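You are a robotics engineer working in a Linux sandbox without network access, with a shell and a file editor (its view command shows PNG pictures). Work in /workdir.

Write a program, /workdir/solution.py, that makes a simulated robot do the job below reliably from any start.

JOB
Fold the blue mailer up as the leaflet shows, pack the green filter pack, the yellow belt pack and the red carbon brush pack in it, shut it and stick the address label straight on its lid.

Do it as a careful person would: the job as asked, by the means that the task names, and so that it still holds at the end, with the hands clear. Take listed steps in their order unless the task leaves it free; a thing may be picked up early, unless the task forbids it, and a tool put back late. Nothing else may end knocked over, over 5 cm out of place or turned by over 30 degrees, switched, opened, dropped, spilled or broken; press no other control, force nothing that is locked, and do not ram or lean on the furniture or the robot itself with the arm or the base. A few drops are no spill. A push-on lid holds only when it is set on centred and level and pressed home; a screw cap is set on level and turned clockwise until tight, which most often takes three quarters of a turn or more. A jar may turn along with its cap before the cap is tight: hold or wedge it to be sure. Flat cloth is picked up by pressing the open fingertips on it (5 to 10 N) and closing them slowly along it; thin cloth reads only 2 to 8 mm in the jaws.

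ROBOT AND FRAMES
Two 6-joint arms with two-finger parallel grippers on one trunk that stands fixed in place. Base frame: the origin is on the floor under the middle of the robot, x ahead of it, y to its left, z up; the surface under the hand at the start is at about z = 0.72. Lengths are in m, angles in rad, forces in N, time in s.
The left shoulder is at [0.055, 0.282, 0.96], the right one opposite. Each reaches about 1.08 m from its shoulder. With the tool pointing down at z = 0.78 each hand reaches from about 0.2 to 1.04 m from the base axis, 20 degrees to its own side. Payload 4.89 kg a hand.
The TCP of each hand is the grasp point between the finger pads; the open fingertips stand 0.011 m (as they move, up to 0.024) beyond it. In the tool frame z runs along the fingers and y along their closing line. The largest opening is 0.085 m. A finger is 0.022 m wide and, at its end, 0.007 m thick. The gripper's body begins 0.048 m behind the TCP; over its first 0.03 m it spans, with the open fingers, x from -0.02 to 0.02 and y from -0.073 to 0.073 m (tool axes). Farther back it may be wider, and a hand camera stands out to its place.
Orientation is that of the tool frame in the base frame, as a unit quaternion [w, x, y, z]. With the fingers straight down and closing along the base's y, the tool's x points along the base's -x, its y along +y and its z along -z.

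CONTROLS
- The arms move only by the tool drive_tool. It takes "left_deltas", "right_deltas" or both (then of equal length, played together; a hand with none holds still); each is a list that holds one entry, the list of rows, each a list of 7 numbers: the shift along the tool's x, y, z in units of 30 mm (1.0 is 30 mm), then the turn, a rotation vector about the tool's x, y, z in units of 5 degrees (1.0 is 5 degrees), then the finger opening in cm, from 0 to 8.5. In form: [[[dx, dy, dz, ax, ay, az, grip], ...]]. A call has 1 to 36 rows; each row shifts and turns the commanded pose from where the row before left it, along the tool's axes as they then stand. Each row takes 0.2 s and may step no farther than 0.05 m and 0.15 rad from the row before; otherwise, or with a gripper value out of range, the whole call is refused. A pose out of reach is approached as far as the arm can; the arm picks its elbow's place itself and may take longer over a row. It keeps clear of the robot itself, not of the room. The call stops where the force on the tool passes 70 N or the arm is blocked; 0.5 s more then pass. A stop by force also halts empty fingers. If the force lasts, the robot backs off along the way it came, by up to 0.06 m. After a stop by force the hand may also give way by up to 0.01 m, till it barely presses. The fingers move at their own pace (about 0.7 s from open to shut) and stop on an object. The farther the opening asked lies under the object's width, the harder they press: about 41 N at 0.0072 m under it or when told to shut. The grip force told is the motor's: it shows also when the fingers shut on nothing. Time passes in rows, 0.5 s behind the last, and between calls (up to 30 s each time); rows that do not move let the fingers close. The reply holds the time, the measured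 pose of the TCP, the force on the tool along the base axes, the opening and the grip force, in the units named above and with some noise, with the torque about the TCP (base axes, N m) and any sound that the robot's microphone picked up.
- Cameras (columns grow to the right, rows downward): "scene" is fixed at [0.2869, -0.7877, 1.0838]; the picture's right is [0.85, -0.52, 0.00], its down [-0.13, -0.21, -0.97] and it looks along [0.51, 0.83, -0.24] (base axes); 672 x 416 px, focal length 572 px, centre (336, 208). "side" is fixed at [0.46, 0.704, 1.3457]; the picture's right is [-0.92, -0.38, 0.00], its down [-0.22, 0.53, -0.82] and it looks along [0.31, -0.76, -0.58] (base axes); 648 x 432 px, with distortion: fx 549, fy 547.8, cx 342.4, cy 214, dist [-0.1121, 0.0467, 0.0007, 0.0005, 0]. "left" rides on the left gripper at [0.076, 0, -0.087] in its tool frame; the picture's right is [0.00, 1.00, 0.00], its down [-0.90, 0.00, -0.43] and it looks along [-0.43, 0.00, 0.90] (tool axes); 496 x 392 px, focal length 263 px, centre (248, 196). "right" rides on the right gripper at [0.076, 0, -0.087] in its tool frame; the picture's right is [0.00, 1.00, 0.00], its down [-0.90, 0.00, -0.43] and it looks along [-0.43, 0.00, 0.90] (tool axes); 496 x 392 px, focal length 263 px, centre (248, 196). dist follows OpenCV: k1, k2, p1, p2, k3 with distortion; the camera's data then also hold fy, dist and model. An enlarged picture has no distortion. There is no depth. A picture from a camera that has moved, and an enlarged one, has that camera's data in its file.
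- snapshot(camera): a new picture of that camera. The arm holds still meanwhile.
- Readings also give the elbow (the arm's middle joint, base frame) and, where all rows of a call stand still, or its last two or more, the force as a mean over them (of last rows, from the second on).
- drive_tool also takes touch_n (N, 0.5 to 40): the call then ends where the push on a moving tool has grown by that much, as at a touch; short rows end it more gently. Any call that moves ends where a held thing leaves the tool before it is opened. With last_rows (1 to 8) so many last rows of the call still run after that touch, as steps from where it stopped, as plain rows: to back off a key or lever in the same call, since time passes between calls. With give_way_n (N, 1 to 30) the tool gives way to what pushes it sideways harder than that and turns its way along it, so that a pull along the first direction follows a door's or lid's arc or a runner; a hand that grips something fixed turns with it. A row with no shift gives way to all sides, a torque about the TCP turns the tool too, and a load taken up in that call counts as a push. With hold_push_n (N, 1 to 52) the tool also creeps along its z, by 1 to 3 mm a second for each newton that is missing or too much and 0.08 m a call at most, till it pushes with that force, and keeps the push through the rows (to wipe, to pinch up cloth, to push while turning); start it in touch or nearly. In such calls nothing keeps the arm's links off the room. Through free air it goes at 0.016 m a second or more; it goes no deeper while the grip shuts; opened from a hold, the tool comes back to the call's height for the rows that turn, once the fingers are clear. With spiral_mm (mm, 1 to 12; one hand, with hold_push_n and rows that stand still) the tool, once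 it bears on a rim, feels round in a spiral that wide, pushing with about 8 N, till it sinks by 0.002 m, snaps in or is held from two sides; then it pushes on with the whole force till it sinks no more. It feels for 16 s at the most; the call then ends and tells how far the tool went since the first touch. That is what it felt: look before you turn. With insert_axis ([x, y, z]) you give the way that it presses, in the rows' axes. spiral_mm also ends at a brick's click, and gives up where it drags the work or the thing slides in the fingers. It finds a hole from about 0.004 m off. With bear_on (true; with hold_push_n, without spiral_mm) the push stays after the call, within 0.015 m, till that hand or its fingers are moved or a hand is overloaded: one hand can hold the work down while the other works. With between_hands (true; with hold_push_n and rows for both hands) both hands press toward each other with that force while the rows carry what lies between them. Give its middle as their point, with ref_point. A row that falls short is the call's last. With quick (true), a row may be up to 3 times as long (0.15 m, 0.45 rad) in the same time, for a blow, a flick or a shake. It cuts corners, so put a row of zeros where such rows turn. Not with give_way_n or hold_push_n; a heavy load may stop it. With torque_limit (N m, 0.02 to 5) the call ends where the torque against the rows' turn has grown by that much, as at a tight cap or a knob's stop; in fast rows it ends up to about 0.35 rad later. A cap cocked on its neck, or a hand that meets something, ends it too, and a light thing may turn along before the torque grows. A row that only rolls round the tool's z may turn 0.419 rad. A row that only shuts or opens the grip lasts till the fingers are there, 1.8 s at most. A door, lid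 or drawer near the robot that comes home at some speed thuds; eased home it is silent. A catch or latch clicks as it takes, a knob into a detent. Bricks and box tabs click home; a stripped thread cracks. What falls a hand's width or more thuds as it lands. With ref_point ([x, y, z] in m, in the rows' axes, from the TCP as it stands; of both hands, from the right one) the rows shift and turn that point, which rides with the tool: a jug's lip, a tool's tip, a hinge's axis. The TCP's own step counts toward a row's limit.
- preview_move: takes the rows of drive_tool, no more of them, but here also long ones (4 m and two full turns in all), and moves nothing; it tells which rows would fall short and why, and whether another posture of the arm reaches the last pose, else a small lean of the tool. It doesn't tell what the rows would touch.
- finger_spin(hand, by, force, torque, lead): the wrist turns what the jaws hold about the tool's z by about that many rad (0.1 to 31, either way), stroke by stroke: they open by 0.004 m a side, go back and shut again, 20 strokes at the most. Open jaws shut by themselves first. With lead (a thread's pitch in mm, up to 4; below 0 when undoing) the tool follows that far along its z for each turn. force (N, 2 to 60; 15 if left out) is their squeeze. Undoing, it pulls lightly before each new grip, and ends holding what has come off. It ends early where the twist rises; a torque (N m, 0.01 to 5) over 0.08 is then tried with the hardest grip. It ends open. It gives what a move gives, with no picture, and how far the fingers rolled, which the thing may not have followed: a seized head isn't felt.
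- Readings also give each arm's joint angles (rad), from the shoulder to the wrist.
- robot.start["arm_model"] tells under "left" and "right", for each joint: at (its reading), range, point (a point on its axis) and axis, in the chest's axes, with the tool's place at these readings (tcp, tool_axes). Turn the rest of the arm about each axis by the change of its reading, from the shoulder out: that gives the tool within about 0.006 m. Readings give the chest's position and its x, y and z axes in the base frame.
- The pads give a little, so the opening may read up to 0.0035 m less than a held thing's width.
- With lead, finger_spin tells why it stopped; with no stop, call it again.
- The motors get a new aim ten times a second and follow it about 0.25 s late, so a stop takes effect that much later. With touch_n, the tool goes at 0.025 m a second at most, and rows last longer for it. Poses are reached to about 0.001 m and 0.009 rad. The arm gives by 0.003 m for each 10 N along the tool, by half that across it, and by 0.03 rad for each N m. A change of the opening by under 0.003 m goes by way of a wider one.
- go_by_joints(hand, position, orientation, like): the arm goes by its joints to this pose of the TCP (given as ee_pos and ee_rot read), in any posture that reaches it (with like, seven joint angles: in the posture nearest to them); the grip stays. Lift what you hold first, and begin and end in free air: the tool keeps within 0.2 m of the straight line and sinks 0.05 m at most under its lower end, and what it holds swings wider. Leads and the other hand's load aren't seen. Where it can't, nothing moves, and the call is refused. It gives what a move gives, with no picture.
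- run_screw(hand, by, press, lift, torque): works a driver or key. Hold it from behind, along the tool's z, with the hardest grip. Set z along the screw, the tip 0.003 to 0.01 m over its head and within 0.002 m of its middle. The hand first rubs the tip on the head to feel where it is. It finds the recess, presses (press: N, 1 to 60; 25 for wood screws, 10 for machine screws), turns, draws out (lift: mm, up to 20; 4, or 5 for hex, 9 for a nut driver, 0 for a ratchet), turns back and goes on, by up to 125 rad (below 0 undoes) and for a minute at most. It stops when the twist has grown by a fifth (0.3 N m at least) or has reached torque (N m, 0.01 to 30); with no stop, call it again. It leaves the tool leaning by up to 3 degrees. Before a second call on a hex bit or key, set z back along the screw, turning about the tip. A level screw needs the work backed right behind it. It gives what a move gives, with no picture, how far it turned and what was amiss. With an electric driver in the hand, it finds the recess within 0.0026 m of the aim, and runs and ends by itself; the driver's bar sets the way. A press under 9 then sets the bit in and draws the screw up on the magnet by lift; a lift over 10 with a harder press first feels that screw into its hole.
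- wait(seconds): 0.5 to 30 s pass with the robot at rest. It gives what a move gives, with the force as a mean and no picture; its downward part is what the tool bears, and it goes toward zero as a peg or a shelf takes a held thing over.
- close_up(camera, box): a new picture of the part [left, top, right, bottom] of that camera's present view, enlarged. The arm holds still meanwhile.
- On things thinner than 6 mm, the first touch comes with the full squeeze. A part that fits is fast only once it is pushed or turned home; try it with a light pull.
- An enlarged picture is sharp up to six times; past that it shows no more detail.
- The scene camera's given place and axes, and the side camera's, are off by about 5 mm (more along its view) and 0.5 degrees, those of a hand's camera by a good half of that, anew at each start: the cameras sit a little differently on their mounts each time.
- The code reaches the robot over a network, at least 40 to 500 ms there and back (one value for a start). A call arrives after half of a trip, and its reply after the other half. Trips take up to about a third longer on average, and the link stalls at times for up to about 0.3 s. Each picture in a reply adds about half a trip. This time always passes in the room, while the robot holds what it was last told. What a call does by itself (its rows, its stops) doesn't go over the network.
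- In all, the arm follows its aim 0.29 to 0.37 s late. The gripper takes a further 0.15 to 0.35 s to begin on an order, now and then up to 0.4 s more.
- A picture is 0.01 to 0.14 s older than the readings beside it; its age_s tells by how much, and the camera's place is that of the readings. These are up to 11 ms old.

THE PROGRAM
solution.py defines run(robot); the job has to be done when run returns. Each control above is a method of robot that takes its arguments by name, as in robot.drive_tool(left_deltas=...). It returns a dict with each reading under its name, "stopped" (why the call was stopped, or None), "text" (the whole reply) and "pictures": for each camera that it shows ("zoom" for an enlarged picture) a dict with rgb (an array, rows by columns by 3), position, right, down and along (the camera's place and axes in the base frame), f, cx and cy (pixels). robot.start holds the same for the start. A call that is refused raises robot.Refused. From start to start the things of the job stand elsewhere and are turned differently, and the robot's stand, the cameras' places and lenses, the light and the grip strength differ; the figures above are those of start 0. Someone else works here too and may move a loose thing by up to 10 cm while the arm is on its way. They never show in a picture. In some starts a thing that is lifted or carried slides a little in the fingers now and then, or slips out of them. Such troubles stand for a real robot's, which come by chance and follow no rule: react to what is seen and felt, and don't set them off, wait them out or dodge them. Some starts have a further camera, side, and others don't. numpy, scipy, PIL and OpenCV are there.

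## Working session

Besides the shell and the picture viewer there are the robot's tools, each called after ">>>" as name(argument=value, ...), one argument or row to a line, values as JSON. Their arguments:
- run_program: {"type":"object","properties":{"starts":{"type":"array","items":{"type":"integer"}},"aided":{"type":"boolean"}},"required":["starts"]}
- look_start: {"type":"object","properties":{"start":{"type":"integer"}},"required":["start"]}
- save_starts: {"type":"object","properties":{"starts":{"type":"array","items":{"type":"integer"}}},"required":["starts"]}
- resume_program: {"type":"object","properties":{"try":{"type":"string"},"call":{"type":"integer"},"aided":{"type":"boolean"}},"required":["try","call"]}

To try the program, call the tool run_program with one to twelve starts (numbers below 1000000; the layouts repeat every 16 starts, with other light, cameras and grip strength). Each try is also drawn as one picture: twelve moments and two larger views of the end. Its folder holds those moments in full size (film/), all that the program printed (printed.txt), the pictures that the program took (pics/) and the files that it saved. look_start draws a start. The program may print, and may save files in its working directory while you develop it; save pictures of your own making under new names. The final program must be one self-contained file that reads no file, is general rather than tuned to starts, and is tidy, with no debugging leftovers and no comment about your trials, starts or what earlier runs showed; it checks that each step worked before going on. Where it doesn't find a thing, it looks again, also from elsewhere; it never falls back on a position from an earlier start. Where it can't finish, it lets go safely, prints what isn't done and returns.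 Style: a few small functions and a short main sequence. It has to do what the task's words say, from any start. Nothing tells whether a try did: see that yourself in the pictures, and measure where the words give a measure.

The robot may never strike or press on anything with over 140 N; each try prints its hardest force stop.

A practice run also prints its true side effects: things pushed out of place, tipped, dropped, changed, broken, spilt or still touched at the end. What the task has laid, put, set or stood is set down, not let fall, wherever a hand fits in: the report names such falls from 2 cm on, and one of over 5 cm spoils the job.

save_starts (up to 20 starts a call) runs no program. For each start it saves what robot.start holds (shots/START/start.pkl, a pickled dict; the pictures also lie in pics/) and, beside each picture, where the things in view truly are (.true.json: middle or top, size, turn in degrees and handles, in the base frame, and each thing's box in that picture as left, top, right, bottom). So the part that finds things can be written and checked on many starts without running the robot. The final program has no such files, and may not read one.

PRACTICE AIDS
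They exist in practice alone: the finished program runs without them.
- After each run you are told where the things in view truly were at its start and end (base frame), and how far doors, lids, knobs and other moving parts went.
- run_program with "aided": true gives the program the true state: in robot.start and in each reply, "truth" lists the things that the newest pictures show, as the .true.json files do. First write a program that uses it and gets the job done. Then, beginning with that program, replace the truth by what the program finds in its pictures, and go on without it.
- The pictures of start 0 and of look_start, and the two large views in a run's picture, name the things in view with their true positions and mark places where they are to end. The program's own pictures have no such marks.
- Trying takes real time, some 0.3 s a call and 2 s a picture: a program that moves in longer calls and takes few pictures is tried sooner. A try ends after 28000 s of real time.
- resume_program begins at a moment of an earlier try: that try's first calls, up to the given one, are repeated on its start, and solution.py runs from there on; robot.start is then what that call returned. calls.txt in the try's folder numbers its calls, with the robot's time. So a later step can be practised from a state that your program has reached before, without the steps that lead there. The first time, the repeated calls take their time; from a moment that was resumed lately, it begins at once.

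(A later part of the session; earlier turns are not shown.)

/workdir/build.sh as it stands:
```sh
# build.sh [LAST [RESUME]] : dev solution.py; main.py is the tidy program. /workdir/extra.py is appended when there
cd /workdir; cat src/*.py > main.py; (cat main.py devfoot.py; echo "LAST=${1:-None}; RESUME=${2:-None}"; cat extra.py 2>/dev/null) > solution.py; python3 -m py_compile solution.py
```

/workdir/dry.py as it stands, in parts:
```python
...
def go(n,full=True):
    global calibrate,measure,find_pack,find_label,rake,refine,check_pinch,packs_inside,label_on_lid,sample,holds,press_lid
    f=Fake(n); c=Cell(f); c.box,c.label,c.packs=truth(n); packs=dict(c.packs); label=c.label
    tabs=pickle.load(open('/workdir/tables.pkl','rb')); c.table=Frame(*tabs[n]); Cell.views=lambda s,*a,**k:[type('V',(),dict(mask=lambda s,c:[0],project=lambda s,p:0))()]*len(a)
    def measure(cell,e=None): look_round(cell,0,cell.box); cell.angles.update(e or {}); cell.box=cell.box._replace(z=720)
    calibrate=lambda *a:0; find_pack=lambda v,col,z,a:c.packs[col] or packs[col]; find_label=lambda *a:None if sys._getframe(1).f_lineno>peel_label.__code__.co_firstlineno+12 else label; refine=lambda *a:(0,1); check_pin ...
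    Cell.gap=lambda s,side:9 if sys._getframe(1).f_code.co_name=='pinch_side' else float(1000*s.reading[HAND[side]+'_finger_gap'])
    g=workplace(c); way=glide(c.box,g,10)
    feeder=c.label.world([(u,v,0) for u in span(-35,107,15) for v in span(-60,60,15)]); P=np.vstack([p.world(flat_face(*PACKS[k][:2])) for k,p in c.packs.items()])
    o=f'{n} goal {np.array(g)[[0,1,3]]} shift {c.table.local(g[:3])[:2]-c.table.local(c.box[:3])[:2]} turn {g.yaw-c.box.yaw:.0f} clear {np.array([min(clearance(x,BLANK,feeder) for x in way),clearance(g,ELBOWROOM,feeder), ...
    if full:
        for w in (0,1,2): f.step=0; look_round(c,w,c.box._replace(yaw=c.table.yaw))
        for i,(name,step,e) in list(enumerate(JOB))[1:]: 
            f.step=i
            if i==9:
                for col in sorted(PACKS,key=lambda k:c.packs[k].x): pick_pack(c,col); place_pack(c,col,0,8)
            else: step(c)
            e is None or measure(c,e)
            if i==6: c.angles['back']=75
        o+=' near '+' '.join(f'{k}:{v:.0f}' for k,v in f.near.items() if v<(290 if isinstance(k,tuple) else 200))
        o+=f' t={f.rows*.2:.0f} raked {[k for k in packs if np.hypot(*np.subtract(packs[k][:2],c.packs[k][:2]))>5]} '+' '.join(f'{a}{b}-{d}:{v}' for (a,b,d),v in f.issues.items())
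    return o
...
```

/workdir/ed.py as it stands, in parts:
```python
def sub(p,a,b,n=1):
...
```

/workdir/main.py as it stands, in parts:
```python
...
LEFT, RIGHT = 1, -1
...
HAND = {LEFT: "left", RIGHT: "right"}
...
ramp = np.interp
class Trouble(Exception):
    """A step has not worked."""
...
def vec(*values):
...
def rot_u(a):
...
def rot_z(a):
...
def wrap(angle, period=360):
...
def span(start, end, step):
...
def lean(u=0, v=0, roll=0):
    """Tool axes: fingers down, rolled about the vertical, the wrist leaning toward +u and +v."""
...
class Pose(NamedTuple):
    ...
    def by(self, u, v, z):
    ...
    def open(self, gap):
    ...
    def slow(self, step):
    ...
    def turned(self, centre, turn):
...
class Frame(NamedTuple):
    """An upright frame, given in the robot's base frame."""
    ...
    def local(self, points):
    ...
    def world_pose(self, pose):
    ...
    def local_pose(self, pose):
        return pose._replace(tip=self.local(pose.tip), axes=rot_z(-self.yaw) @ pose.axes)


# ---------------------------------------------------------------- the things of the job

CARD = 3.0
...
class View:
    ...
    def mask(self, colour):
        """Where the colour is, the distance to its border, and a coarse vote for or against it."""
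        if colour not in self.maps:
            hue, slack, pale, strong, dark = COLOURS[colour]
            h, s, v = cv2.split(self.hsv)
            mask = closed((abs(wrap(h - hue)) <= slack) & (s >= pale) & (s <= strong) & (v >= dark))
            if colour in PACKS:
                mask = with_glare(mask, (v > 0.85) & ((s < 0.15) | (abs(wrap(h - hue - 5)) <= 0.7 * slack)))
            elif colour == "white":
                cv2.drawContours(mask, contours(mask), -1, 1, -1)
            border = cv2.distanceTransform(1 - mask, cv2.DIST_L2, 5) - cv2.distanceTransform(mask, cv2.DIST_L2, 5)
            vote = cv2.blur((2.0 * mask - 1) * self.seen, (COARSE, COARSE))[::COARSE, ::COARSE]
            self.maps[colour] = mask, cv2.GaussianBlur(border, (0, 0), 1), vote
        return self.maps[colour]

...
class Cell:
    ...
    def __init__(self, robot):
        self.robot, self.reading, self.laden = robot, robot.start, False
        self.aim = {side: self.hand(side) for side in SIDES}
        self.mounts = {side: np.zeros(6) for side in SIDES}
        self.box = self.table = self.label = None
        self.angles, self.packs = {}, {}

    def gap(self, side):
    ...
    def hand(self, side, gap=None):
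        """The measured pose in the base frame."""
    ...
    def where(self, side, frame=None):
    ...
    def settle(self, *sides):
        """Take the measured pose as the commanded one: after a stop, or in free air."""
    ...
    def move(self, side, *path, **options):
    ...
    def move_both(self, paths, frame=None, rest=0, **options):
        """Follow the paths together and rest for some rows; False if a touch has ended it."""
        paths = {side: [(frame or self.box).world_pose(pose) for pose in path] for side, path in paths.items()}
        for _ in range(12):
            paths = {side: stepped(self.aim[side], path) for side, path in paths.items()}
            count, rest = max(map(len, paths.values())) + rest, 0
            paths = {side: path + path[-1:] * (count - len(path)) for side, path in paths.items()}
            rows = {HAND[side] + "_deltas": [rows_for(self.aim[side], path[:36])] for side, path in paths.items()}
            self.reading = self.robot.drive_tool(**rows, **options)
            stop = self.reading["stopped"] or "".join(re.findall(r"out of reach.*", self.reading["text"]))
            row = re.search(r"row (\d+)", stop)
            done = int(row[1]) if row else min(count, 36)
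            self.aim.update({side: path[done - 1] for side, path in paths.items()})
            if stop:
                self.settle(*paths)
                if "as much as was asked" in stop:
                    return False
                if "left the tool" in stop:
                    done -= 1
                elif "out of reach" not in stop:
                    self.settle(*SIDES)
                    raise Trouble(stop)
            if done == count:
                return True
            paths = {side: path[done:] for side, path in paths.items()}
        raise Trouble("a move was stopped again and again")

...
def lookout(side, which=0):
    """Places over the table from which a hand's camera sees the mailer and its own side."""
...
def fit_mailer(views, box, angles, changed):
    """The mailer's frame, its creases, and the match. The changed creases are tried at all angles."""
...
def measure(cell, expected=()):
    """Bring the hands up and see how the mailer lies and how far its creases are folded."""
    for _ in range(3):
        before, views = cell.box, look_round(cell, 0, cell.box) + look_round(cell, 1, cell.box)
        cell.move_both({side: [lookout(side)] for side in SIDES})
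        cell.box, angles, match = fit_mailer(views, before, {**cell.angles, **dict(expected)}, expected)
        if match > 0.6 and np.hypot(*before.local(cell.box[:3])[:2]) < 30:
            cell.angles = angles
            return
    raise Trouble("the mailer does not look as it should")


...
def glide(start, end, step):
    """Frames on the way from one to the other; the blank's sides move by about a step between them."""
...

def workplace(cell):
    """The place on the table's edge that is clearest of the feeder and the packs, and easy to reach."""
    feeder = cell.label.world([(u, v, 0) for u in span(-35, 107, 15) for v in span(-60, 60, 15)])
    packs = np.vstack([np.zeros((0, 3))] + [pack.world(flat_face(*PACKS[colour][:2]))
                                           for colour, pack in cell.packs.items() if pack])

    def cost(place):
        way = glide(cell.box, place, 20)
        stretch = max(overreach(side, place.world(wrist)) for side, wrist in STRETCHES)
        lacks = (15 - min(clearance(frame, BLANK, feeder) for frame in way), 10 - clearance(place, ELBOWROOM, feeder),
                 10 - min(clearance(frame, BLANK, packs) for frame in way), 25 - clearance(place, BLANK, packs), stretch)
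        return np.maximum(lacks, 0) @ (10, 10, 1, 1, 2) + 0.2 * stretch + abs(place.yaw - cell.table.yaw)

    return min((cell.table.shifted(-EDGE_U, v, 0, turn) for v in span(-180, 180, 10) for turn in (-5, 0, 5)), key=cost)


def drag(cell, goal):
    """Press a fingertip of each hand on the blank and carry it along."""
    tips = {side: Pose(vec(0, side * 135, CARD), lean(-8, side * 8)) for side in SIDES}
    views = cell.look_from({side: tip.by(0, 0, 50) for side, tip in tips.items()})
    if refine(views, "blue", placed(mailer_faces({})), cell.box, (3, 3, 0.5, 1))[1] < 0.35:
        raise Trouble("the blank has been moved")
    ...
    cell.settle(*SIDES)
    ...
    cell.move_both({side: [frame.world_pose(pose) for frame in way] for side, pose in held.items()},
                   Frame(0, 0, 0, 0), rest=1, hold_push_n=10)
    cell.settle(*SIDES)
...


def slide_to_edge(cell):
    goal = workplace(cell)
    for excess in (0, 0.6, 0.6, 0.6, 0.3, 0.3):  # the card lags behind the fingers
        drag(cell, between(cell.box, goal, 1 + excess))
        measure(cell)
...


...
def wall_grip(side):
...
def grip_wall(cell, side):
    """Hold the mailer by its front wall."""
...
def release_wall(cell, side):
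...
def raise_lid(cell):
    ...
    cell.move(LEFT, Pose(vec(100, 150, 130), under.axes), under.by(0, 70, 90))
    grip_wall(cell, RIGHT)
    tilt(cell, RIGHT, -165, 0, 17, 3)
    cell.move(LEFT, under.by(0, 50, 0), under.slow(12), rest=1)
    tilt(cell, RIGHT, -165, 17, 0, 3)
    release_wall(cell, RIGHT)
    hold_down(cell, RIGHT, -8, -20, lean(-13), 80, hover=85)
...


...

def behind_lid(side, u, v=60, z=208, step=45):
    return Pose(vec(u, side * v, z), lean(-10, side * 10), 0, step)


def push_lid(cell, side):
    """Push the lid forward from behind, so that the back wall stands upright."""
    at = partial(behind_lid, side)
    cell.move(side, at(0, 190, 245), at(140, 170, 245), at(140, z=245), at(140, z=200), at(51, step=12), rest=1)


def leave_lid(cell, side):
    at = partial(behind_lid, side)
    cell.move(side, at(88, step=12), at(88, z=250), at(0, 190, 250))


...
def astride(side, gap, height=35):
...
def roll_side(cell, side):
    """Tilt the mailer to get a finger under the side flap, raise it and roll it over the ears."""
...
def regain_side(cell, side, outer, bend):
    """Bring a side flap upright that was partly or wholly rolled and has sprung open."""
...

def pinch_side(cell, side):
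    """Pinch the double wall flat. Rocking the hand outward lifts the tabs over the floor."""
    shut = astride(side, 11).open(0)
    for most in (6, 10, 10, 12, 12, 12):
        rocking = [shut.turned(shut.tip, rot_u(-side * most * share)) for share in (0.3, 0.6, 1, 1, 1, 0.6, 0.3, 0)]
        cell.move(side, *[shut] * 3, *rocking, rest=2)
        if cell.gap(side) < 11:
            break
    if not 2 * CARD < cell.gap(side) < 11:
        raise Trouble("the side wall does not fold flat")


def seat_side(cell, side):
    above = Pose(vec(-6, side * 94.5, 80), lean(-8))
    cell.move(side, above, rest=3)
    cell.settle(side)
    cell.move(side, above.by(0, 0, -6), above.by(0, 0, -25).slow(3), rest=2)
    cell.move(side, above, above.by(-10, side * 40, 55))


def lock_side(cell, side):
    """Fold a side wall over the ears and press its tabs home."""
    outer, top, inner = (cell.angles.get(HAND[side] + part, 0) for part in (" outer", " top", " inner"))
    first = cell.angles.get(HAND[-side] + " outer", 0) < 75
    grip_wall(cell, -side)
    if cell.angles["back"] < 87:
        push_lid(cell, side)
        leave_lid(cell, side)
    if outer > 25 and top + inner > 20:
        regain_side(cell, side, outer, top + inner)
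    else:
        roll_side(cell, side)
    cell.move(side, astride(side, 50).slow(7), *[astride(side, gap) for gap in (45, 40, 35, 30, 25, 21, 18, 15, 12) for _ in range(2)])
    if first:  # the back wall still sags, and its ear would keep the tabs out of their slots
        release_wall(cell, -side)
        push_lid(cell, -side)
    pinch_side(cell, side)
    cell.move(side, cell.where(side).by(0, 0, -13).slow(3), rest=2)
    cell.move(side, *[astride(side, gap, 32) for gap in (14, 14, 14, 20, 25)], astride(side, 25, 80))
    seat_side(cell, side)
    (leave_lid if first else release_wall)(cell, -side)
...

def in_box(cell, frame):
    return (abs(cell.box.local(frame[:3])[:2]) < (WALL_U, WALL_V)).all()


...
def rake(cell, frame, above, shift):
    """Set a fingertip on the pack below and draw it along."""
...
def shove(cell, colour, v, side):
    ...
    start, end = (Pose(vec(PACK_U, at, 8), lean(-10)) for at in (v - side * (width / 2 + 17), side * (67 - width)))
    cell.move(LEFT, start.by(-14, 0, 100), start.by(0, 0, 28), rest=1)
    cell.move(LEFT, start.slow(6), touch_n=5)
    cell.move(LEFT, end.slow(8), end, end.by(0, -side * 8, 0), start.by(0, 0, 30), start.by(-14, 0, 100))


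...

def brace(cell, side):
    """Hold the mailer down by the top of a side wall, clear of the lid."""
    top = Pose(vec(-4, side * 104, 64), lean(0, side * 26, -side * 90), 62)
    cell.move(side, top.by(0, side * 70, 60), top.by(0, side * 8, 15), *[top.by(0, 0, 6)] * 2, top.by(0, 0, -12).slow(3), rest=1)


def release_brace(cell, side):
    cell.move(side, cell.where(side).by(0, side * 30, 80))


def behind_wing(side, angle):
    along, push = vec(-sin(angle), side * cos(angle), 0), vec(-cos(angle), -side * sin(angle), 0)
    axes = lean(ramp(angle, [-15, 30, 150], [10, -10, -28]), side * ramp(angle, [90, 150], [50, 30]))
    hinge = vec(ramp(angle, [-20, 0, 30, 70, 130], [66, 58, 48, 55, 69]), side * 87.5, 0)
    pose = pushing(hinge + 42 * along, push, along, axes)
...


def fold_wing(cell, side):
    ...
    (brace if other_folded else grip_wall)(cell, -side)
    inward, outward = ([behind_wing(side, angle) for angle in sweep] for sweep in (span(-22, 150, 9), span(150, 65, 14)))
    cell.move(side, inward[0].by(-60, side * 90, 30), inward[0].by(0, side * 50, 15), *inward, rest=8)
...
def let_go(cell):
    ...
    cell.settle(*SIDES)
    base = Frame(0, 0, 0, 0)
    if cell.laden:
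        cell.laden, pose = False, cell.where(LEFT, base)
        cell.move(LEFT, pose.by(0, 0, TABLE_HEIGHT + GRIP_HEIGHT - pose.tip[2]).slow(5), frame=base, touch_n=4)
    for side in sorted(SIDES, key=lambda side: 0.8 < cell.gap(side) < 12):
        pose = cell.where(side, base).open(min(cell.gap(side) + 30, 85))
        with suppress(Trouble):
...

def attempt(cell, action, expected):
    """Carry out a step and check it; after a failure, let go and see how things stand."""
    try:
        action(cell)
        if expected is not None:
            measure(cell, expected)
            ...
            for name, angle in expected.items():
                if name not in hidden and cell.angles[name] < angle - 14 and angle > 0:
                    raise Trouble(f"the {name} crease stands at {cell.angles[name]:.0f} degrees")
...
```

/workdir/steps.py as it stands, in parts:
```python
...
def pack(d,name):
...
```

```bash
cd /workdir && cat ed.py && python3 - <<'E'
from ed import sub
sub('f','''def behind_lid(side, u, v=60, z=208, step=45):
    return Pose(vec(u, side * v, z), lean(-10, side * 10), 0, step)


def push_lid(cell, side):
    """Push the lid forward from behind, so that the back wall stands upright."""
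    at = partial(behind_lid, side)
    cell.move(side, at(0, 190, 245), at(140, 170, 245), at(140, z=245), at(140, z=200), at(51, step=12), rest=1)


def leave_lid(cell, side):
    at = partial(behind_lid, side)
    cell.move(side, at(88, step=12), at(88, z=250), at(0, 190, 250))
''','''def push_lid(cell, side):
    """Push the lid forward from behind, so that the back wall stands upright."""
    def at(u, v=60, z=208, step=45):
        return Pose(vec(u, side * v, z), lean(-10, side * 10), 0, step)

    cell.move(side, at(0, 190, 245), at(140, 170, 245), at(140, z=245), at(140, z=200), at(51, step=12), rest=1)
    cell.move(side, at(88, step=12), at(88, z=250), at(0, 190, 250))
''')
s=open('src/f_fold.py').read()
i=s.index('def pinch_side')
s=s[:i]+'''def pinch_side(cell, side):
    """Pinch the double wall flat. Rocking the hand outward lifts the tabs over the floor."""
    shut = astride(side, 11).open(0)
    for most in (6, 10, 10, 12, 12, 12):
        rocking = [shut.turned(shut.tip, rot_u(-side * most * share)) for share in (0.3, 0.6, 1, 1, 1, 0.6, 0.3, 0)]
        cell.move(side, *[shut] * 3, *rocking, rest=2)
        if cell.gap(side) < 11:
            break
    if not 2 * CARD < cell.gap(side) < 11:
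        raise Trouble("the side wall does not fold flat")


def latch_side(cell, side):
    """Stroke the inner wall down with a light grip until its tabs click into the floor."""
    clicks, light = cell.clicks, astride(side, 11).open(8)
    cell.move(side, astride(side, 50).slow(7), *[astride(side, gap) for gap in (45, 40, 35, 30, 25, 21, 18, 15, 12) for _ in range(2)])
    for _ in range(3):
        pinch_side(cell, side)
        cell.move(side, *[light] * 5, light.by(0, 0, -9).slow(2), *[astride(side, 13, 26)] * 4, astride(side, 13).slow(5))
        if cell.clicks > clicks:
            break
    cell.move(side, *[astride(side, gap) for gap in (20, 25, 25)], astride(side, 25, 80))


def seat_side(cell, side):
    above = Pose(vec(-6, side * 94.5, 80), lean(-8))
    cell.move(side, above, rest=3)
    cell.settle(side)
    cell.move(side, above.by(0, 0, -6), above.by(0, 0, -25).slow(3), rest=2)
    cell.move(side, above, above.by(-10, side * 40, 55))


def lock_side(cell, side):
    """Fold a side wall over the ears and press its tabs home."""
    outer, top, inner = (cell.angles.get(HAND[side] + part, 0) for part in (" outer", " top", " inner"))
    grip_wall(cell, -side)
    if cell.angles["back"] < 87:
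        push_lid(cell, side)
    if outer > 25 and top + inner > 20:
        regain_side(cell, side, outer, top + inner)
    else:
        roll_side(cell, side)
    latch_side(cell, side)
    seat_side(cell, side)
    release_wall(cell, -side)
    if cell.angles.get(HAND[-side] + " outer", 0) > 75:  # with the back wall upright that side sinks in farther
        seat_side(cell, -side)
'''
open('src/f_fold.py','w').write(s)
sub('c','self.robot, self.reading, self.laden = robot, robot.start, False','self.robot, self.reading, self.laden, self.clicks = robot, robot.start, False, 0')
sub('c','self.box = self.table = self.label = None','self.box = self.table = self.workplace = self.label = None')
sub('c','''            stop = self.reading["stopped"]''','''            self.clicks += len(re.findall(r"heard:.*click", self.reading["text"]))
            stop = self.reading["stopped"]''')
sub('c','elif "out of reach" not in stop:','elif "out of reach" not in stop or "would meet" in stop:')
sub('b','cv2.GaussianBlur(border, (0, 0), 1)','cv2.GaussianBlur(border.clip(-999, 999), (0, 0), 1)')
sub('d','''        cell.box, angles, match = fit_mailer(views, before, {**cell.angles, **dict(expected)}, expected)
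        if match > 0.6 and np.hypot(*before.local(cell.box[:3])[:2]) < 30:''','''        box, angles, match = fit_mailer(views, before, {**cell.angles, **dict(expected)}, expected)
        cell.box = box if match > 0.3 else before
        if match > 0.6 and np.hypot(*before.local(box[:3])[:2]) < 30:''')
sub('e','    goal = workplace(cell)\n','    goal = cell.workplace = choose_workplace(cell)\n')
sub('e','def workplace(cell)','def choose_workplace(cell)')
# brace moves to the packing section
sub('h','''def brace(cell, side):
    """Hold the mailer down by the top of a side wall, clear of the lid."""
    top = Pose(vec(-4, side * 104, 64), lean(0, side * 26, -side * 90), 62)
    cell.move(side, top.by(0, side * 70, 60), top.by(0, side * 8, 15), *[top.by(0, 0, 6)] * 2, top.by(0, 0, -12).slow(3), rest=1)


def release_brace(cell, side):
    cell.move(side, cell.where(side).by(0, side * 30, 80))


''','')
sub('g','''def in_box(cell, frame):''','''def brace(cell, side):
    """Hold the mailer down by the top of a side wall, clear of the lid and of the other hand."""
    top = Pose(vec(-4, side * 103.7, 64), lean(0, side * 33, -side * 90), 62)
    cell.move(side, top.by(0, side * 70, 60), top.by(0, side * 8, 15), *[top.by(0, 0, 6)] * 2, top.by(0, 0, -12).slow(3), rest=1)


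def release_brace(cell, side):
    cell.move(side, cell.where(side).by(0, side * 30, 80), lookout(side))


def in_box(cell, frame):''')
sub('g','''    cell.move(LEFT, start.by(-14, 0, 100), start.by(0, 0, 28), rest=1)
    cell.move(LEFT, start.slow(6), touch_n=5)
    cell.move(LEFT, end.slow(8), end, end.by(0, -side * 8, 0), start.by(0, 0, 30), start.by(-14, 0, 100))
''','''    brace(cell, RIGHT)
    cell.move(LEFT, start.by(-14, 0, 100), start.by(0, 0, 28), rest=1)
    cell.move(LEFT, start.slow(6), touch_n=5)
    cell.move(LEFT, end.slow(8), end, end.by(0, -side * 8, 0), start.by(0, 0, 30), start.by(-14, 0, 100))
    release_brace(cell, RIGHT)
''')
sub('g','''            grip_wall(cell, RIGHT)
            rake(cell, cell.box, Pose(vec(pack.x, np.clip(pack.y, -47, 47), 34), lean(-10)), (u - pack.x, v - pack.y))
            release_wall(cell, RIGHT)
            cell.move(RIGHT, lookout(RIGHT))
''','''            spot = np.clip(pack.y, -58, 58)
            brace(cell, RIGHT)
            rake(cell, cell.box, Pose(vec(pack.x, spot, 35), lean(-10, -0.35 * spot)), (u - pack.x, v - pack.y))
            release_brace(cell, RIGHT)
''')
sub('h','''def behind_wing(side, angle):''','''def behind_wing(side, angle, sag):''')
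sub('h','hinge = vec(ramp(angle, [-20, 0, 30, 70, 130], [66, 58, 48, 55, 69]), side * 87.5, 0)','hinge = vec(ramp(angle, [-20, 0, 30, 70, 130], [66, 58, 48, 55, 69]) + sag, side * 87.5, 0)')
sub('h','''    inward, outward = ([behind_wing(side, angle) for angle in sweep] for sweep in (span(-22, 150, 9), span(150, 65, 14)))''','''    sag = 2 * max(89 - cell.angles["back"], 0)
    inward, outward = ([behind_wing(side, angle, sag) for angle in sweep] for sweep in (span(-22, 150, 9), span(150, 65, 14)))''')
sub('z','''                if name not in hidden and cell.angles[name] < angle - 14 and angle > 0:''','''                if name not in hidden and angle > 0 and cell.angles[name] < angle - (5 if name.endswith("wing") else 14):''')
sub('z','''def attempt(cell, action, expected):''','''def bring_back(cell):
    """If the open mailer has been pushed out of place, carry it back by its front wall."""
    if cell.angles.get("front", 0) < 75 or cell.angles.get("lid", 0) > 45:
        return
    if np.hypot(*cell.workplace.local(cell.box[:3])[:2]) > 40 or abs(wrap(cell.box.yaw - cell.workplace.yaw)) > 15:
        side, home = LEFT if cell.box.y > 0 else RIGHT, cell.workplace._replace(z=cell.box.z)
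        grip_wall(cell, side)
        cell.move(side, *[frame.world_pose(wall_grip(side)) for frame in glide(cell.box, home, 10)], frame=BASE, rest=1)
        cell.box = home
        release_wall(cell, side)
        measure(cell)


def attempt(cell, action, expected):''')
sub('z','''    try:
        action(cell)''','''    try:
        bring_back(cell)
        action(cell)''')
sub('z','''    base = Frame(0, 0, 0, 0)
''','')
s=open('src/z_main.py').read().replace('LEFT, base)','LEFT, BASE)').replace('side, base)','side, BASE)').replace('frame=base','frame=BASE'); open('src/z_main.py','w').write(s)
sub('e','Frame(0, 0, 0, 0), rest=1','BASE, rest=1')
sub('a','''        return pose._replace(tip=self.local(pose.tip), axes=rot_z(-self.yaw) @ pose.axes)
''','''        return pose._replace(tip=self.local(pose.tip), axes=rot_z(-self.yaw) @ pose.axes)


BASE = Frame(0, 0, 0, 0)
''')
E
sed -i 's/g=workplace(c)/g=choose_workplace(c)/; s/pick_pack(c,col); place_pack(c,col,0,8)/pick_pack(c,col); place_pack(c,col,0,8)\n                shove(c,"red",-20,RIGHT); shove(c,"red",24,LEFT); clear_lid_way(c,{"red":Frame(0,-72,0,0)}); clear_lid_way(c,{"red":Frame(0,72,0,0)})/' dry.py; ./build.sh; grep -n "base\b" main.py | head; time python3 dry.py
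```

```text
def sub(p,a,b,n=1):
    p=p if '.' in p else __import__('glob').glob(f'/workdir/src/{p}_*.py')[0]
    s=open(p).read(); assert a in s,(p,a); assert n==0 or s.count(a)==n,(p,a,s.count(a)); open(p,'w').write(s.replace(a,b))
98:    """An upright frame, given in the robot's base frame."""
477:        """The measured pose in the base frame."""
0 goal [647.  -1.  -5.] shift [-29.  40.] turn -3 clear [45. 10. 11. 11.] near 2:184 (2, 'body'):265 5:174 6:174 7:163 8:163 9:138 13:168 16:153 17:101 t=609 raked [] 
1 goal [696. -33.   4.] shift [-45. -20.] turn -16 clear [17. 28.  8. 29.] near 2:184 5:174 6:174 7:163 8:163 9:138 13:168 16:153 17:112 t=614 raked [] 
2 goal [692.  68.   0.] shift [-53.  10.] turn 37 clear [44. 19.  2.  8.] near 2:184 5:174 6:174 7:163 8:163 9:138 13:168 16:153 17:99 t=627 raked ['red'] 
3 goal [650.   6.  -0.] shift [-61. -20.] turn 24 clear [27. 93. 15. 51.] near 2:184 (2, 'body'):277 5:174 6:174 7:163 8:163 9:138 13:168 16:153 17:105 t=624 raked ['yellow'] 
4 goal [641. -55.   0.] shift [-43.  20.] turn -6 clear [115. 111.  21.  31.] near 2:184 5:174 6:174 7:163 8:163 9:138 13:168 16:153 17:111 t=617 raked ['red'] 
5 goal [645. -43.   0.] shift [-71.  60.] turn 0 clear [ 3. 10.  9. 16.] near 2:184 5:174 6:174 7:163 8:163 9:138 13:168 16:153 17:110 t=625 raked ['red'] 
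6 goal [646.  -4.   0.] shift [-105.  -50.] turn 38 clear [10. 21.  6. 24.] near 2:184 (2, 'body'):280 5:174 6:174 7:163 8:163 9:138 13:168 16:153 17:107 t=613 raked [] 
7 goal [599. 120.  -0.] shift [-97.  60.] turn -10 clear [ 5. 10. 15. 15.] near 2:184 (2, 'body'):214 5:174 6:174 7:163 (7, 'body'):282 8:163 9:138 (12, 'body'):288 13:168 16:153 (16, 'body'):281 17:97 (17, 'body'):281 t=612 raked [] 
8 goal [742.   5.   0.] shift [-21. -50.] turn 6 clear [49. 89. 73. 98.] near 2:184 5:174 6:174 7:163 8:163 9:138 13:168 16:153 17:103 t=620 raked ['yellow'] 12r-j2:6
9 goal [700. -63.   0.] shift [-27. -10.] turn 9 clear [78. 31. 18. 31.] near 2:184 5:174 6:174 7:163 8:163 9:138 13:168 16:153 17:109 t=621 raked ['red'] 
10 goal [694. -10.   0.] shift [-25. -30.] turn 20 clear [ 79. 126.  25.  25.] near 2:184 5:174 6:174 7:163 8:163 9:138 13:168 16:153 17:106 t=612 raked [] 
11 goal [ 609. -117.   40.] shift [-35.  20.] turn 27 clear [51. 19. 22. 22.] near 2:184 5:174 6:174 7:155 8:163 9:138 13:168 14:186 16:153 17:138 t=623 raked [] 11r-j2:15
12 goal [ 556. -208.   40.] shift [-47. -20.] turn 6 clear [16. 47. 26. 30.] near 2:184 5:174 (5, 'body'):234 6:174 7:147 8:160 (8, 'body'):232 9:138 (9, 'body'):253 (10, 'body'):252 (11, 'body'):283 (12, 'body'):283 13:168 (13, 'body'):283 14:172 16:153 17:138 t=619 raked [] 
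13 goal [689. -52.  -1.] shift [-67. -50.] turn 10 clear [24. 40.  0. 51.] near 2:184 5:174 6:174 7:163 8:163 9:138 13:168 16:153 17:107 t=615 raked [] 
14 goal [641. 148.  -5.] shift [-91.  50.] turn -21 clear [ 6. 11. 14. 14.] near 2:184 (2, 'body'):253 5:174 6:174 7:163 8:163 9:138 13:168 16:153 17:87 t=616 raked [] 
15 goal [700. -86.  -5.] shift [-13. -30.] turn -16 clear [41. 15.  9. 25.] near 2:184 5:174 6:174 7:163 8:163 9:138 13:168 16:153 17:105 t=629 raked ['red', 'yellow'] 
real	3m6.885s
user	3m26.992s
sys	0m0.315s
```

>>> run_program(
  starts=[41,43,29,31],
  aided=true,
)

```text
start 41: the program ran to its end; ended at 922 s after 391 calls; force stops 0; side effects: none; picture: runs/076_start41/film.png
truly, at the start (base frame, m): blue mailer middle [0.727, -0.053, 0.721], turned -99.0 degrees; green filter pack middle [0.745, 0.25, 0.729], turned 58.0 degrees; blue mailer inside top [0.731, -0.053, 0.723], turned -99.0 degrees; yellow belt pack middle [0.892, 0.246, 0.728], turned -66.0 degrees; red carbon brush pack middle [1.005, 0.091, 0.729], turned -131.0 degrees; address label middle [0.909, -0.394, 0.795], turned -77.0 degrees; blue mailer right front ear middle [0.626, -0.156, 0.721], turned to -0.0 degrees (shut 90.0, open 0.0); blue mailer left inner wall middle [0.759, 0.144, 0.721], turned to 0.0 degrees (shut 90.0, open 0.0); blue mailer right inner wall middle [0.696, -0.249, 0.721], turned to 0.0 degrees (shut 90.0, open 0.0); blue mailer right wall top middle [0.701, -0.216, 0.721], turned to 0.0 degrees (shut 90.0, open 0.0); blue mailer left front ear middle [0.664, 0.078, 0.721], turned to -0.0 degrees (shut 90.0, open 0.0); blue mailer right outer wall middle [0.707, -0.181, 0.721], turned to -0.0 degrees (shut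 90.0, open 0.0); blue mailer left wall top middle [0.754, 0.11, 0.721], turned to 0.0 degrees (shut 90.0, open 0.0); blue mailer left outer wall middle [0.748, 0.076, 0.721], turned to -0.0 degrees (shut 90.0, open 0.0); blue mailer front wall middle [0.644, -0.039, 0.721], turned to -0.0 degrees (shut 90.0, open 0.0); blue mailer right back ear middle [0.791, -0.183, 0.721], turned to 0.0 degrees (shut 90.0, open 0.0)
truly, at the end (base frame, m): blue mailer middle [0.695, -0.069, 0.721], turned -91.0 degrees; green filter pack middle [0.702, -0.127, 0.732], turned 2.0 degrees; blue mailer inside top [0.699, -0.069, 0.723], turned -91.0 degrees; yellow belt pack middle [0.701, -0.023, 0.731], turned -4.0 degrees; red carbon brush pack middle [0.701, -0.073, 0.732], turned 180.0 degrees; address label middle [0.909, -0.394, 0.795], turned -77.0 degrees; blue mailer left wall top middle [0.696, 0.027, 0.785], turned to 87.3 degrees (shut 90.0, open 0.0); blue mailer right wall top middle [0.693, -0.164, 0.784], turned to 92.4 degrees (shut 90.0, open 0.0); blue mailer left lid wing middle [0.693, 0.018, 0.772], turned to 90.9 degrees (shut 90.0, open 0.0); blue mailer right lid wing middle [0.691, -0.153, 0.772], turned to 96.2 degrees (shut 90.0, open 0.0); blue mailer left outer wall middle [0.696, 0.03, 0.753], turned to 89.6 degrees (shut 90.0, open 0.0); blue mailer left front ear middle [0.666, 0.027, 0.752], turned to 89.8 degrees (shut 90.0, open 0.0); blue mailer left inner wall middle [0.696, 0.023, 0.754], turned to 92.0 degrees (shut 90.0, open 0.0); blue mailer right front ear middle [0.663, -0.163, 0.752], turned to 89.5 degrees (shut 90.0, open 0.0); blue mailer right outer wall middle [0.693, -0.167, 0.753], turned to 89.6 degrees (shut 90.0, open 0.0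); blue mailer right inner wall middle [0.693, -0.16, 0.753], turned to 87.0 degrees (shut 90.0, open 0.0)
truly, parts that move: blue mailer right front ear turns from 90 (shut) to 0 (open) degrees: -0 at the start, -41.3 to 167.8 on the way, 89.5 at the end; blue mailer left inner wall turns from 90 (shut) to 0 (open) degrees: 0 at the start, 0 to 106.7 on the way, 92 at the end; blue mailer right inner wall turns from 90 (shut) to 0 (open) degrees: 0 at the start, 0 to 110.7 on the way, 87 at the end; blue mailer right wall top turns from 90 (shut) to 0 (open) degrees: 0 at the start, -0.4 to 94.8 on the way, 92.4 at the end; blue mailer left front ear turns from 90 (shut) to 0 (open) degrees: -0 at the start, -41.3 to 168.2 on the way, 89.8 at the end; blue mailer right outer wall turns from 90 (shut) to 0 (open) degrees: -0 at the start, -0 to 90.5 on the way, 89.6 at the end; blue mailer left wall top turns from 90 (shut) to 0 (open) degrees: 0 at the start, 0 to 91.4 on the way, 87.3 at the end; blue mailer left outer wall turns from 90 (shut) to 0 (open) degrees: -0 at the start, -0 to 90.4 on the way, 89.6 at the end
failed at 14 press the lid shut

start 43: the program ran to its end; ended at 931 s after 376 calls; force stops 0; side effects: none; picture: runs/076_start43/film.png
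truly, at the start (base frame, m): blue mailer middle [0.648, -0.106, 0.721], turned -77.0 degrees; green filter pack middle [0.462, 0.15, 0.729], turned 71.0 degrees; blue mailer inside top [0.652, -0.105, 0.723], turned -77.0 degrees; yellow belt pack middle [0.644, 0.342, 0.728], turned -124.0 degrees; red carbon brush pack middle [0.686, 0.23, 0.729], turned -66.0 degrees; address label middle [0.94, -0.314, 0.795], turned -49.0 degrees; blue mailer front wall middle [0.566, -0.126, 0.721], turned to 0.0 degrees (shut 90.0, open 0.0); blue mailer right front ear middle [0.595, -0.241, 0.721], turned to -0.0 degrees (shut 90.0, open 0.0); blue mailer right outer wall middle [0.679, -0.233, 0.721], turned to -0.0 degrees (shut 90.0, open 0.0); blue mailer left front ear middle [0.539, -0.011, 0.721], turned to -0.0 degrees (shut 90.0, open 0.0); blue mailer right wall top middle [0.687, -0.267, 0.721], turned to 0.0 degrees (shut 90.0, open 0.0); blue mailer right inner wall middle [0.695, -0.3, 0.721], turned to 0.0 degrees (shut 90.0, open 0.0); blue mailer left inner wall middle [0.602, 0.087, 0.721], turned to 0.0 degrees (shut 90.0, open 0.0); blue mailer left outer wall middle [0.618, 0.02, 0.721], turned to -0.0 degrees (shut 90.0, open 0.0); blue mailer back wall middle [0.731, -0.086, 0.721], turned to -0.0 degrees (shut 90.0, open 0.0); blue mailer right back ear middle [0.757, -0.202, 0.721], turned to 0.0 degrees (shut 90.0, open 0.0)
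truly, at the end (base frame, m): blue mailer middle [0.622, -0.108, 0.721], turned -52.0 degrees; green filter pack middle [0.661, -0.153, 0.732], turned -141.0 degrees; blue mailer inside top [0.625, -0.105, 0.723], turned -52.0 degrees; yellow belt pack middle [0.59, -0.075, 0.731], turned -143.0 degrees; red carbon brush pack middle [0.622, -0.114, 0.732], turned 37.0 degrees; address label middle [0.94, -0.314, 0.795], turned -49.0 degrees; blue mailer left wall top middle [0.563, -0.033, 0.785], turned to 85.5 degrees (shut 90.0, open 0.0); blue mailer right wall top middle [0.681, -0.183, 0.784], turned to 91.8 degrees (shut 90.0, open 0.0); blue mailer left lid wing middle [0.566, -0.041, 0.772], turned to 89.3 degrees (shut 90.0, open 0.0); blue mailer right lid wing middle [0.672, -0.177, 0.772], turned to 94.9 degrees (shut 90.0, open 0.0); blue mailer left front ear middle [0.54, -0.051, 0.752], turned to 89.5 degrees (shut 90.0, open 0.0); blue mailer left outer wall middle [0.561, -0.03, 0.753], turned to 89.6 degrees (shut 90.0, open 0.0); blue mailer right front ear middle [0.657, -0.201, 0.752], turned to 89.5 degrees (shut 90.0, open 0.0); blue mailer right outer wall middle [0.683, -0.186, 0.753], turned to 89.6 degrees (shut 90.0, open 0.0); blue mailer left inner wall middle [0.566, -0.036, 0.754], turned to 93.8 degrees (shut 90.0, open 0.0); blue mailer right inner wall middle [0.678, -0.18, 0.753], turned to 87.6 degrees (shut 90.0, open 0.0)
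truly, parts that move: blue mailer front wall turns from 90 (shut) to 0 (open) degrees: 0 at the start, 0 to 148.6 on the way, 89.7 at the end; blue mailer right front ear turns from 90 (shut) to 0 (open) degrees: -0 at the start, -34 to 166.3 on the way, 89.5 at the end; blue mailer right outer wall turns from 90 (shut) to 0 (open) degrees: -0 at the start, -0 to 90.5 on the way, 89.6 at the end; blue mailer left front ear turns from 90 (shut) to 0 (open) degrees: -0 at the start, -34 to 162.7 on the way, 89.5 at the end; blue mailer right wall top turns from 90 (shut) to 0 (open) degrees: 0 at the start, -0.3 to 94.3 on the way, 91.8 at the end; blue mailer right inner wall turns from 90 (shut) to 0 (open) degrees: 0 at the start, 0 to 109.4 on the way, 87.6 at the end; blue mailer left inner wall turns from 90 (shut) to 0 (open) degrees: 0 at the start, 0 to 113.2 on the way, 93.8 at the end; blue mailer left outer wall turns from 90 (shut) to 0 (open) degrees: -0 at the start, -0.1 to 90.4 on the way, 89.6 at the end
failed at 14 press the lid shut

start 29: the program ran to its end; ended at 874 s after 353 calls; force stops 0; side effects: none; picture: runs/076_start29/film.png
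truly, at the start (base frame, m): blue mailer middle [0.757, -0.003, 0.721], turned -101.0 degrees; green filter pack middle [0.711, 0.273, 0.729], turned 153.0 degrees; blue mailer inside top [0.761, -0.004, 0.723], turned -101.0 degrees; yellow belt pack middle [0.933, 0.309, 0.728], turned 33.0 degrees; red carbon brush pack middle [0.749, 0.366, 0.729], turned -96.0 degrees; address label middle [0.897, -0.288, 0.795], turned -98.0 degrees; blue mailer right inner wall middle [0.719, -0.198, 0.721], turned to 0.0 degrees (shut 90.0, open 0.0); blue mailer right wall top middle [0.725, -0.165, 0.721], turned to 0.0 degrees (shut 90.0, open 0.0); blue mailer right outer wall middle [0.732, -0.131, 0.721], turned to -0.0 degrees (shut 90.0, open 0.0); blue mailer right front ear middle [0.652, -0.103, 0.721], turned to -0.0 degrees (shut 90.0, open 0.0); blue mailer right back ear middle [0.816, -0.135, 0.721], turned to 0.0 degrees (shut 90.0, open 0.0); blue mailer right lid wing middle [0.901, -0.143, 0.721], turned to 0.0 degrees (shut 90.0, open 0.0); label feeder middle [0.944, -0.295, 0.757], turned -98.0 degrees; blue mailer front wall middle [0.673, 0.013, 0.721], turned to 0.0 degrees (shut 90.0, open 0.0); blue mailer back wall middle [0.84, -0.019, 0.721], turned to -0.0 degrees (shut 90.0, open 0.0); blue mailer lid middle [0.922, -0.035, 0.721], turned to -0.0 degrees (shut 90.0, open 0.0)
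truly, at the end (base frame, m): blue mailer middle [0.701, -0.048, 0.721], turned -88.0 degrees; green filter pack middle [0.707, -0.103, 0.732], turned -173.0 degrees; blue mailer inside top [0.705, -0.048, 0.723], turned -88.0 degrees; yellow belt pack middle [0.708, -0.047, 0.731], turned -2.0 degrees; red carbon brush pack middle [0.71, 0.002, 0.732], turned 178.0 degrees; address label middle [0.701, -0.071, 0.784], turned -87.0 degrees; blue mailer right wall top middle [0.705, -0.143, 0.785], turned to 90.2 degrees (shut 90.0, open 0.0); blue mailer left wall top middle [0.698, 0.047, 0.785], turned to 90.3 degrees (shut 90.0, open 0.0); blue mailer right front ear middle [0.675, -0.144, 0.752], turned to 89.5 degrees (shut 90.0, open 0.0); blue mailer right lid wing middle [0.706, -0.134, 0.759], turned to 92.6 degrees (shut 90.0, open 0.0); blue mailer right outer wall middle [0.705, -0.147, 0.753], turned to 89.6 degrees (shut 90.0, open 0.0); blue mailer left front ear middle [0.667, 0.046, 0.752], turned to 89.5 degrees (shut 90.0, open 0.0); blue mailer left lid wing middle [0.699, 0.037, 0.759], turned to 94.9 degrees (shut 90.0, open 0.0); blue mailer left outer wall middle [0.698, 0.05, 0.753], turned to 89.6 degrees (shut 90.0, open 0.0); blue mailer right inner wall middle [0.705, -0.139, 0.754], turned to 89.1 degrees (shut 90.0, open 0.0); blue mailer left inner wall middle [0.698, 0.043, 0.754], turned to 89.0 degrees (shut 90.0, open 0.0)
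truly, parts that move: blue mailer right inner wall turns from 90 (shut) to 0 (open) degrees: 0 at the start, 0 to 109 on the way, 89.1 at the end; blue mailer right wall top turns from 90 (shut) to 0 (open) degrees: 0 at the start, -0.3 to 91.9 on the way, 90.2 at the end; blue mailer right outer wall turns from 90 (shut) to 0 (open) degrees: -0 at the start, -0.1 to 90.5 on the way, 89.6 at the end; blue mailer right front ear turns from 90 (shut) to 0 (open) degrees: -0 at the start, -37 to 168.3 on the way, 89.5 at the end; blue mailer right back ear turns from 90 (shut) to 0 (open) degrees: 0 at the start, -31.4 to 158.5 on the way, 89.5 at the end; blue mailer right lid wing turns from 90 (shut) to 0 (open) degrees: 0 at the start, -1 to 166.8 on the way, 92.6 at the end; blue mailer front wall turns from 90 (shut) to 0 (open) degrees: 0 at the start, 0 to 149.3 on the way, 89.1 at the end; blue mailer back wall turns from 90 (shut) to 0 (open) degrees: -0 at the start, -0 to 149.4 on the way, 91 at the end

start 31: the program ran to its end; ended at 834 s after 358 calls; force stops 0; side effects: none; picture: runs/076_start31/film.png
truly, at the start (base frame, m): blue mailer middle [0.713, -0.056, 0.721], turned -79.0 degrees; green filter pack middle [0.773, 0.216, 0.729], turned 50.0 degrees; blue mailer inside top [0.717, -0.055, 0.723], turned -79.0 degrees; yellow belt pack middle [0.983, 0.263, 0.728], turned -132.0 degrees; red carbon brush pack middle [1.004, 0.14, 0.729], turned -107.0 degrees; address label middle [0.859, -0.393, 0.795], turned -90.0 degrees; blue mailer right front ear middle [0.654, -0.188, 0.721], turned to -0.0 degrees (shut 90.0, open 0.0); blue mailer left inner wall middle [0.675, 0.14, 0.721], turned to 0.0 degrees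 (shut 90.0, open 0.0); blue mailer left front ear middle [0.608, 0.045, 0.721], turned to -0.0 degrees (shut 90.0, open 0.0); blue mailer left wall top middle [0.681, 0.106, 0.721], turned to 0.0 degrees (shut 90.0, open 0.0); blue mailer front wall middle [0.63, -0.072, 0.721], turned to -0.0 degrees (shut 90.0, open 0.0); blue mailer right wall top middle [0.745, -0.217, 0.721], turned to 0.0 degrees (shut 90.0, open 0.0); blue mailer right outer wall middle [0.738, -0.183, 0.721], turned to -0.0 degrees (shut 90.0, open 0.0); blue mailer right inner wall middle [0.751, -0.251, 0.721], turned to 0.0 degrees (shut 90.0, open 0.0); blue mailer left outer wall middle [0.688, 0.072, 0.721], turned to -0.0 degrees (shut 90.0, open 0.0); blue mailer left back ear middle [0.772, 0.077, 0.721], turned to 0.0 degrees (shut 90.0, open 0.0)
truly, at the end (base frame, m): blue mailer middle [0.702, -0.082, 0.721], turned -96.0 degrees; green filter pack middle [0.702, -0.147, 0.732], turned -6.0 degrees; blue mailer inside top [0.706, -0.083, 0.723], turned -96.0 degrees; yellow belt pack middle [0.713, -0.037, 0.731], turned 167.0 degrees; red carbon brush pack middle [0.702, -0.087, 0.732], turned 170.0 degrees; address label middle [0.859, -0.393, 0.795], turned -90.0 degrees; blue mailer left wall top middle [0.711, 0.013, 0.785], turned to 88.9 degrees (shut 90.0, open 0.0); blue mailer right wall top middle [0.692, -0.177, 0.785], turned to 88.1 degrees (shut 90.0, open 0.0); blue mailer left lid wing middle [0.708, 0.004, 0.772], turned to 92.1 degrees (shut 90.0, open 0.0); blue mailer right lid wing middle [0.69, -0.167, 0.772], turned to 93.5 degrees (shut 90.0, open 0.0); blue mailer left front ear middle [0.682, 0.015, 0.752], turned to 89.7 degrees (shut 90.0, open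 0.0); blue mailer left outer wall middle [0.712, 0.016, 0.753], turned to 89.6 degrees (shut 90.0, open 0.0); blue mailer right front ear middle [0.662, -0.174, 0.752], turned to 89.5 degrees (shut 90.0, open 0.0); blue mailer right outer wall middle [0.692, -0.18, 0.753], turned to 89.6 degrees (shut 90.0, open 0.0); blue mailer left inner wall middle [0.711, 0.009, 0.754], turned to 90.4 degrees (shut 90.0, open 0.0); blue mailer right inner wall middle [0.693, -0.173, 0.754], turned to 91.2 degrees (shut 90.0, open 0.0)
truly, parts that move: blue mailer right front ear turns from 90 (shut) to 0 (open) degrees: -0 at the start, -39.7 to 164.1 on the way, 89.5 at the end; blue mailer left inner wall turns from 90 (shut) to 0 (open) degrees: 0 at the start, 0 to 108.3 on the way, 90.4 at the end; blue mailer left front ear turns from 90 (shut) to 0 (open) degrees: -0 at the start, -39.7 to 169 on the way, 89.7 at the end; blue mailer left wall top turns from 90 (shut) to 0 (open) degrees: 0 at the start, 0 to 94 on the way, 88.9 at the end; blue mailer front wall turns from 90 (shut) to 0 (open) degrees: -0 at the start, -0 to 150 on the way, 89.8 at the end; blue mailer right wall top turns from 90 (shut) to 0 (open) degrees: 0 at the start, -0.3 to 90.2 on the way, 88.1 at the end; blue mailer right outer wall turns from 90 (shut) to 0 (open) degrees: -0 at the start, -0.1 to 90.4 on the way, 89.6 at the end; blue mailer right inner wall turns from 90 (shut) to 0 (open) degrees: 0 at the start, 0 to 103.3 on the way, 91.2 at the end
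failed at 14 press the lid shut
```

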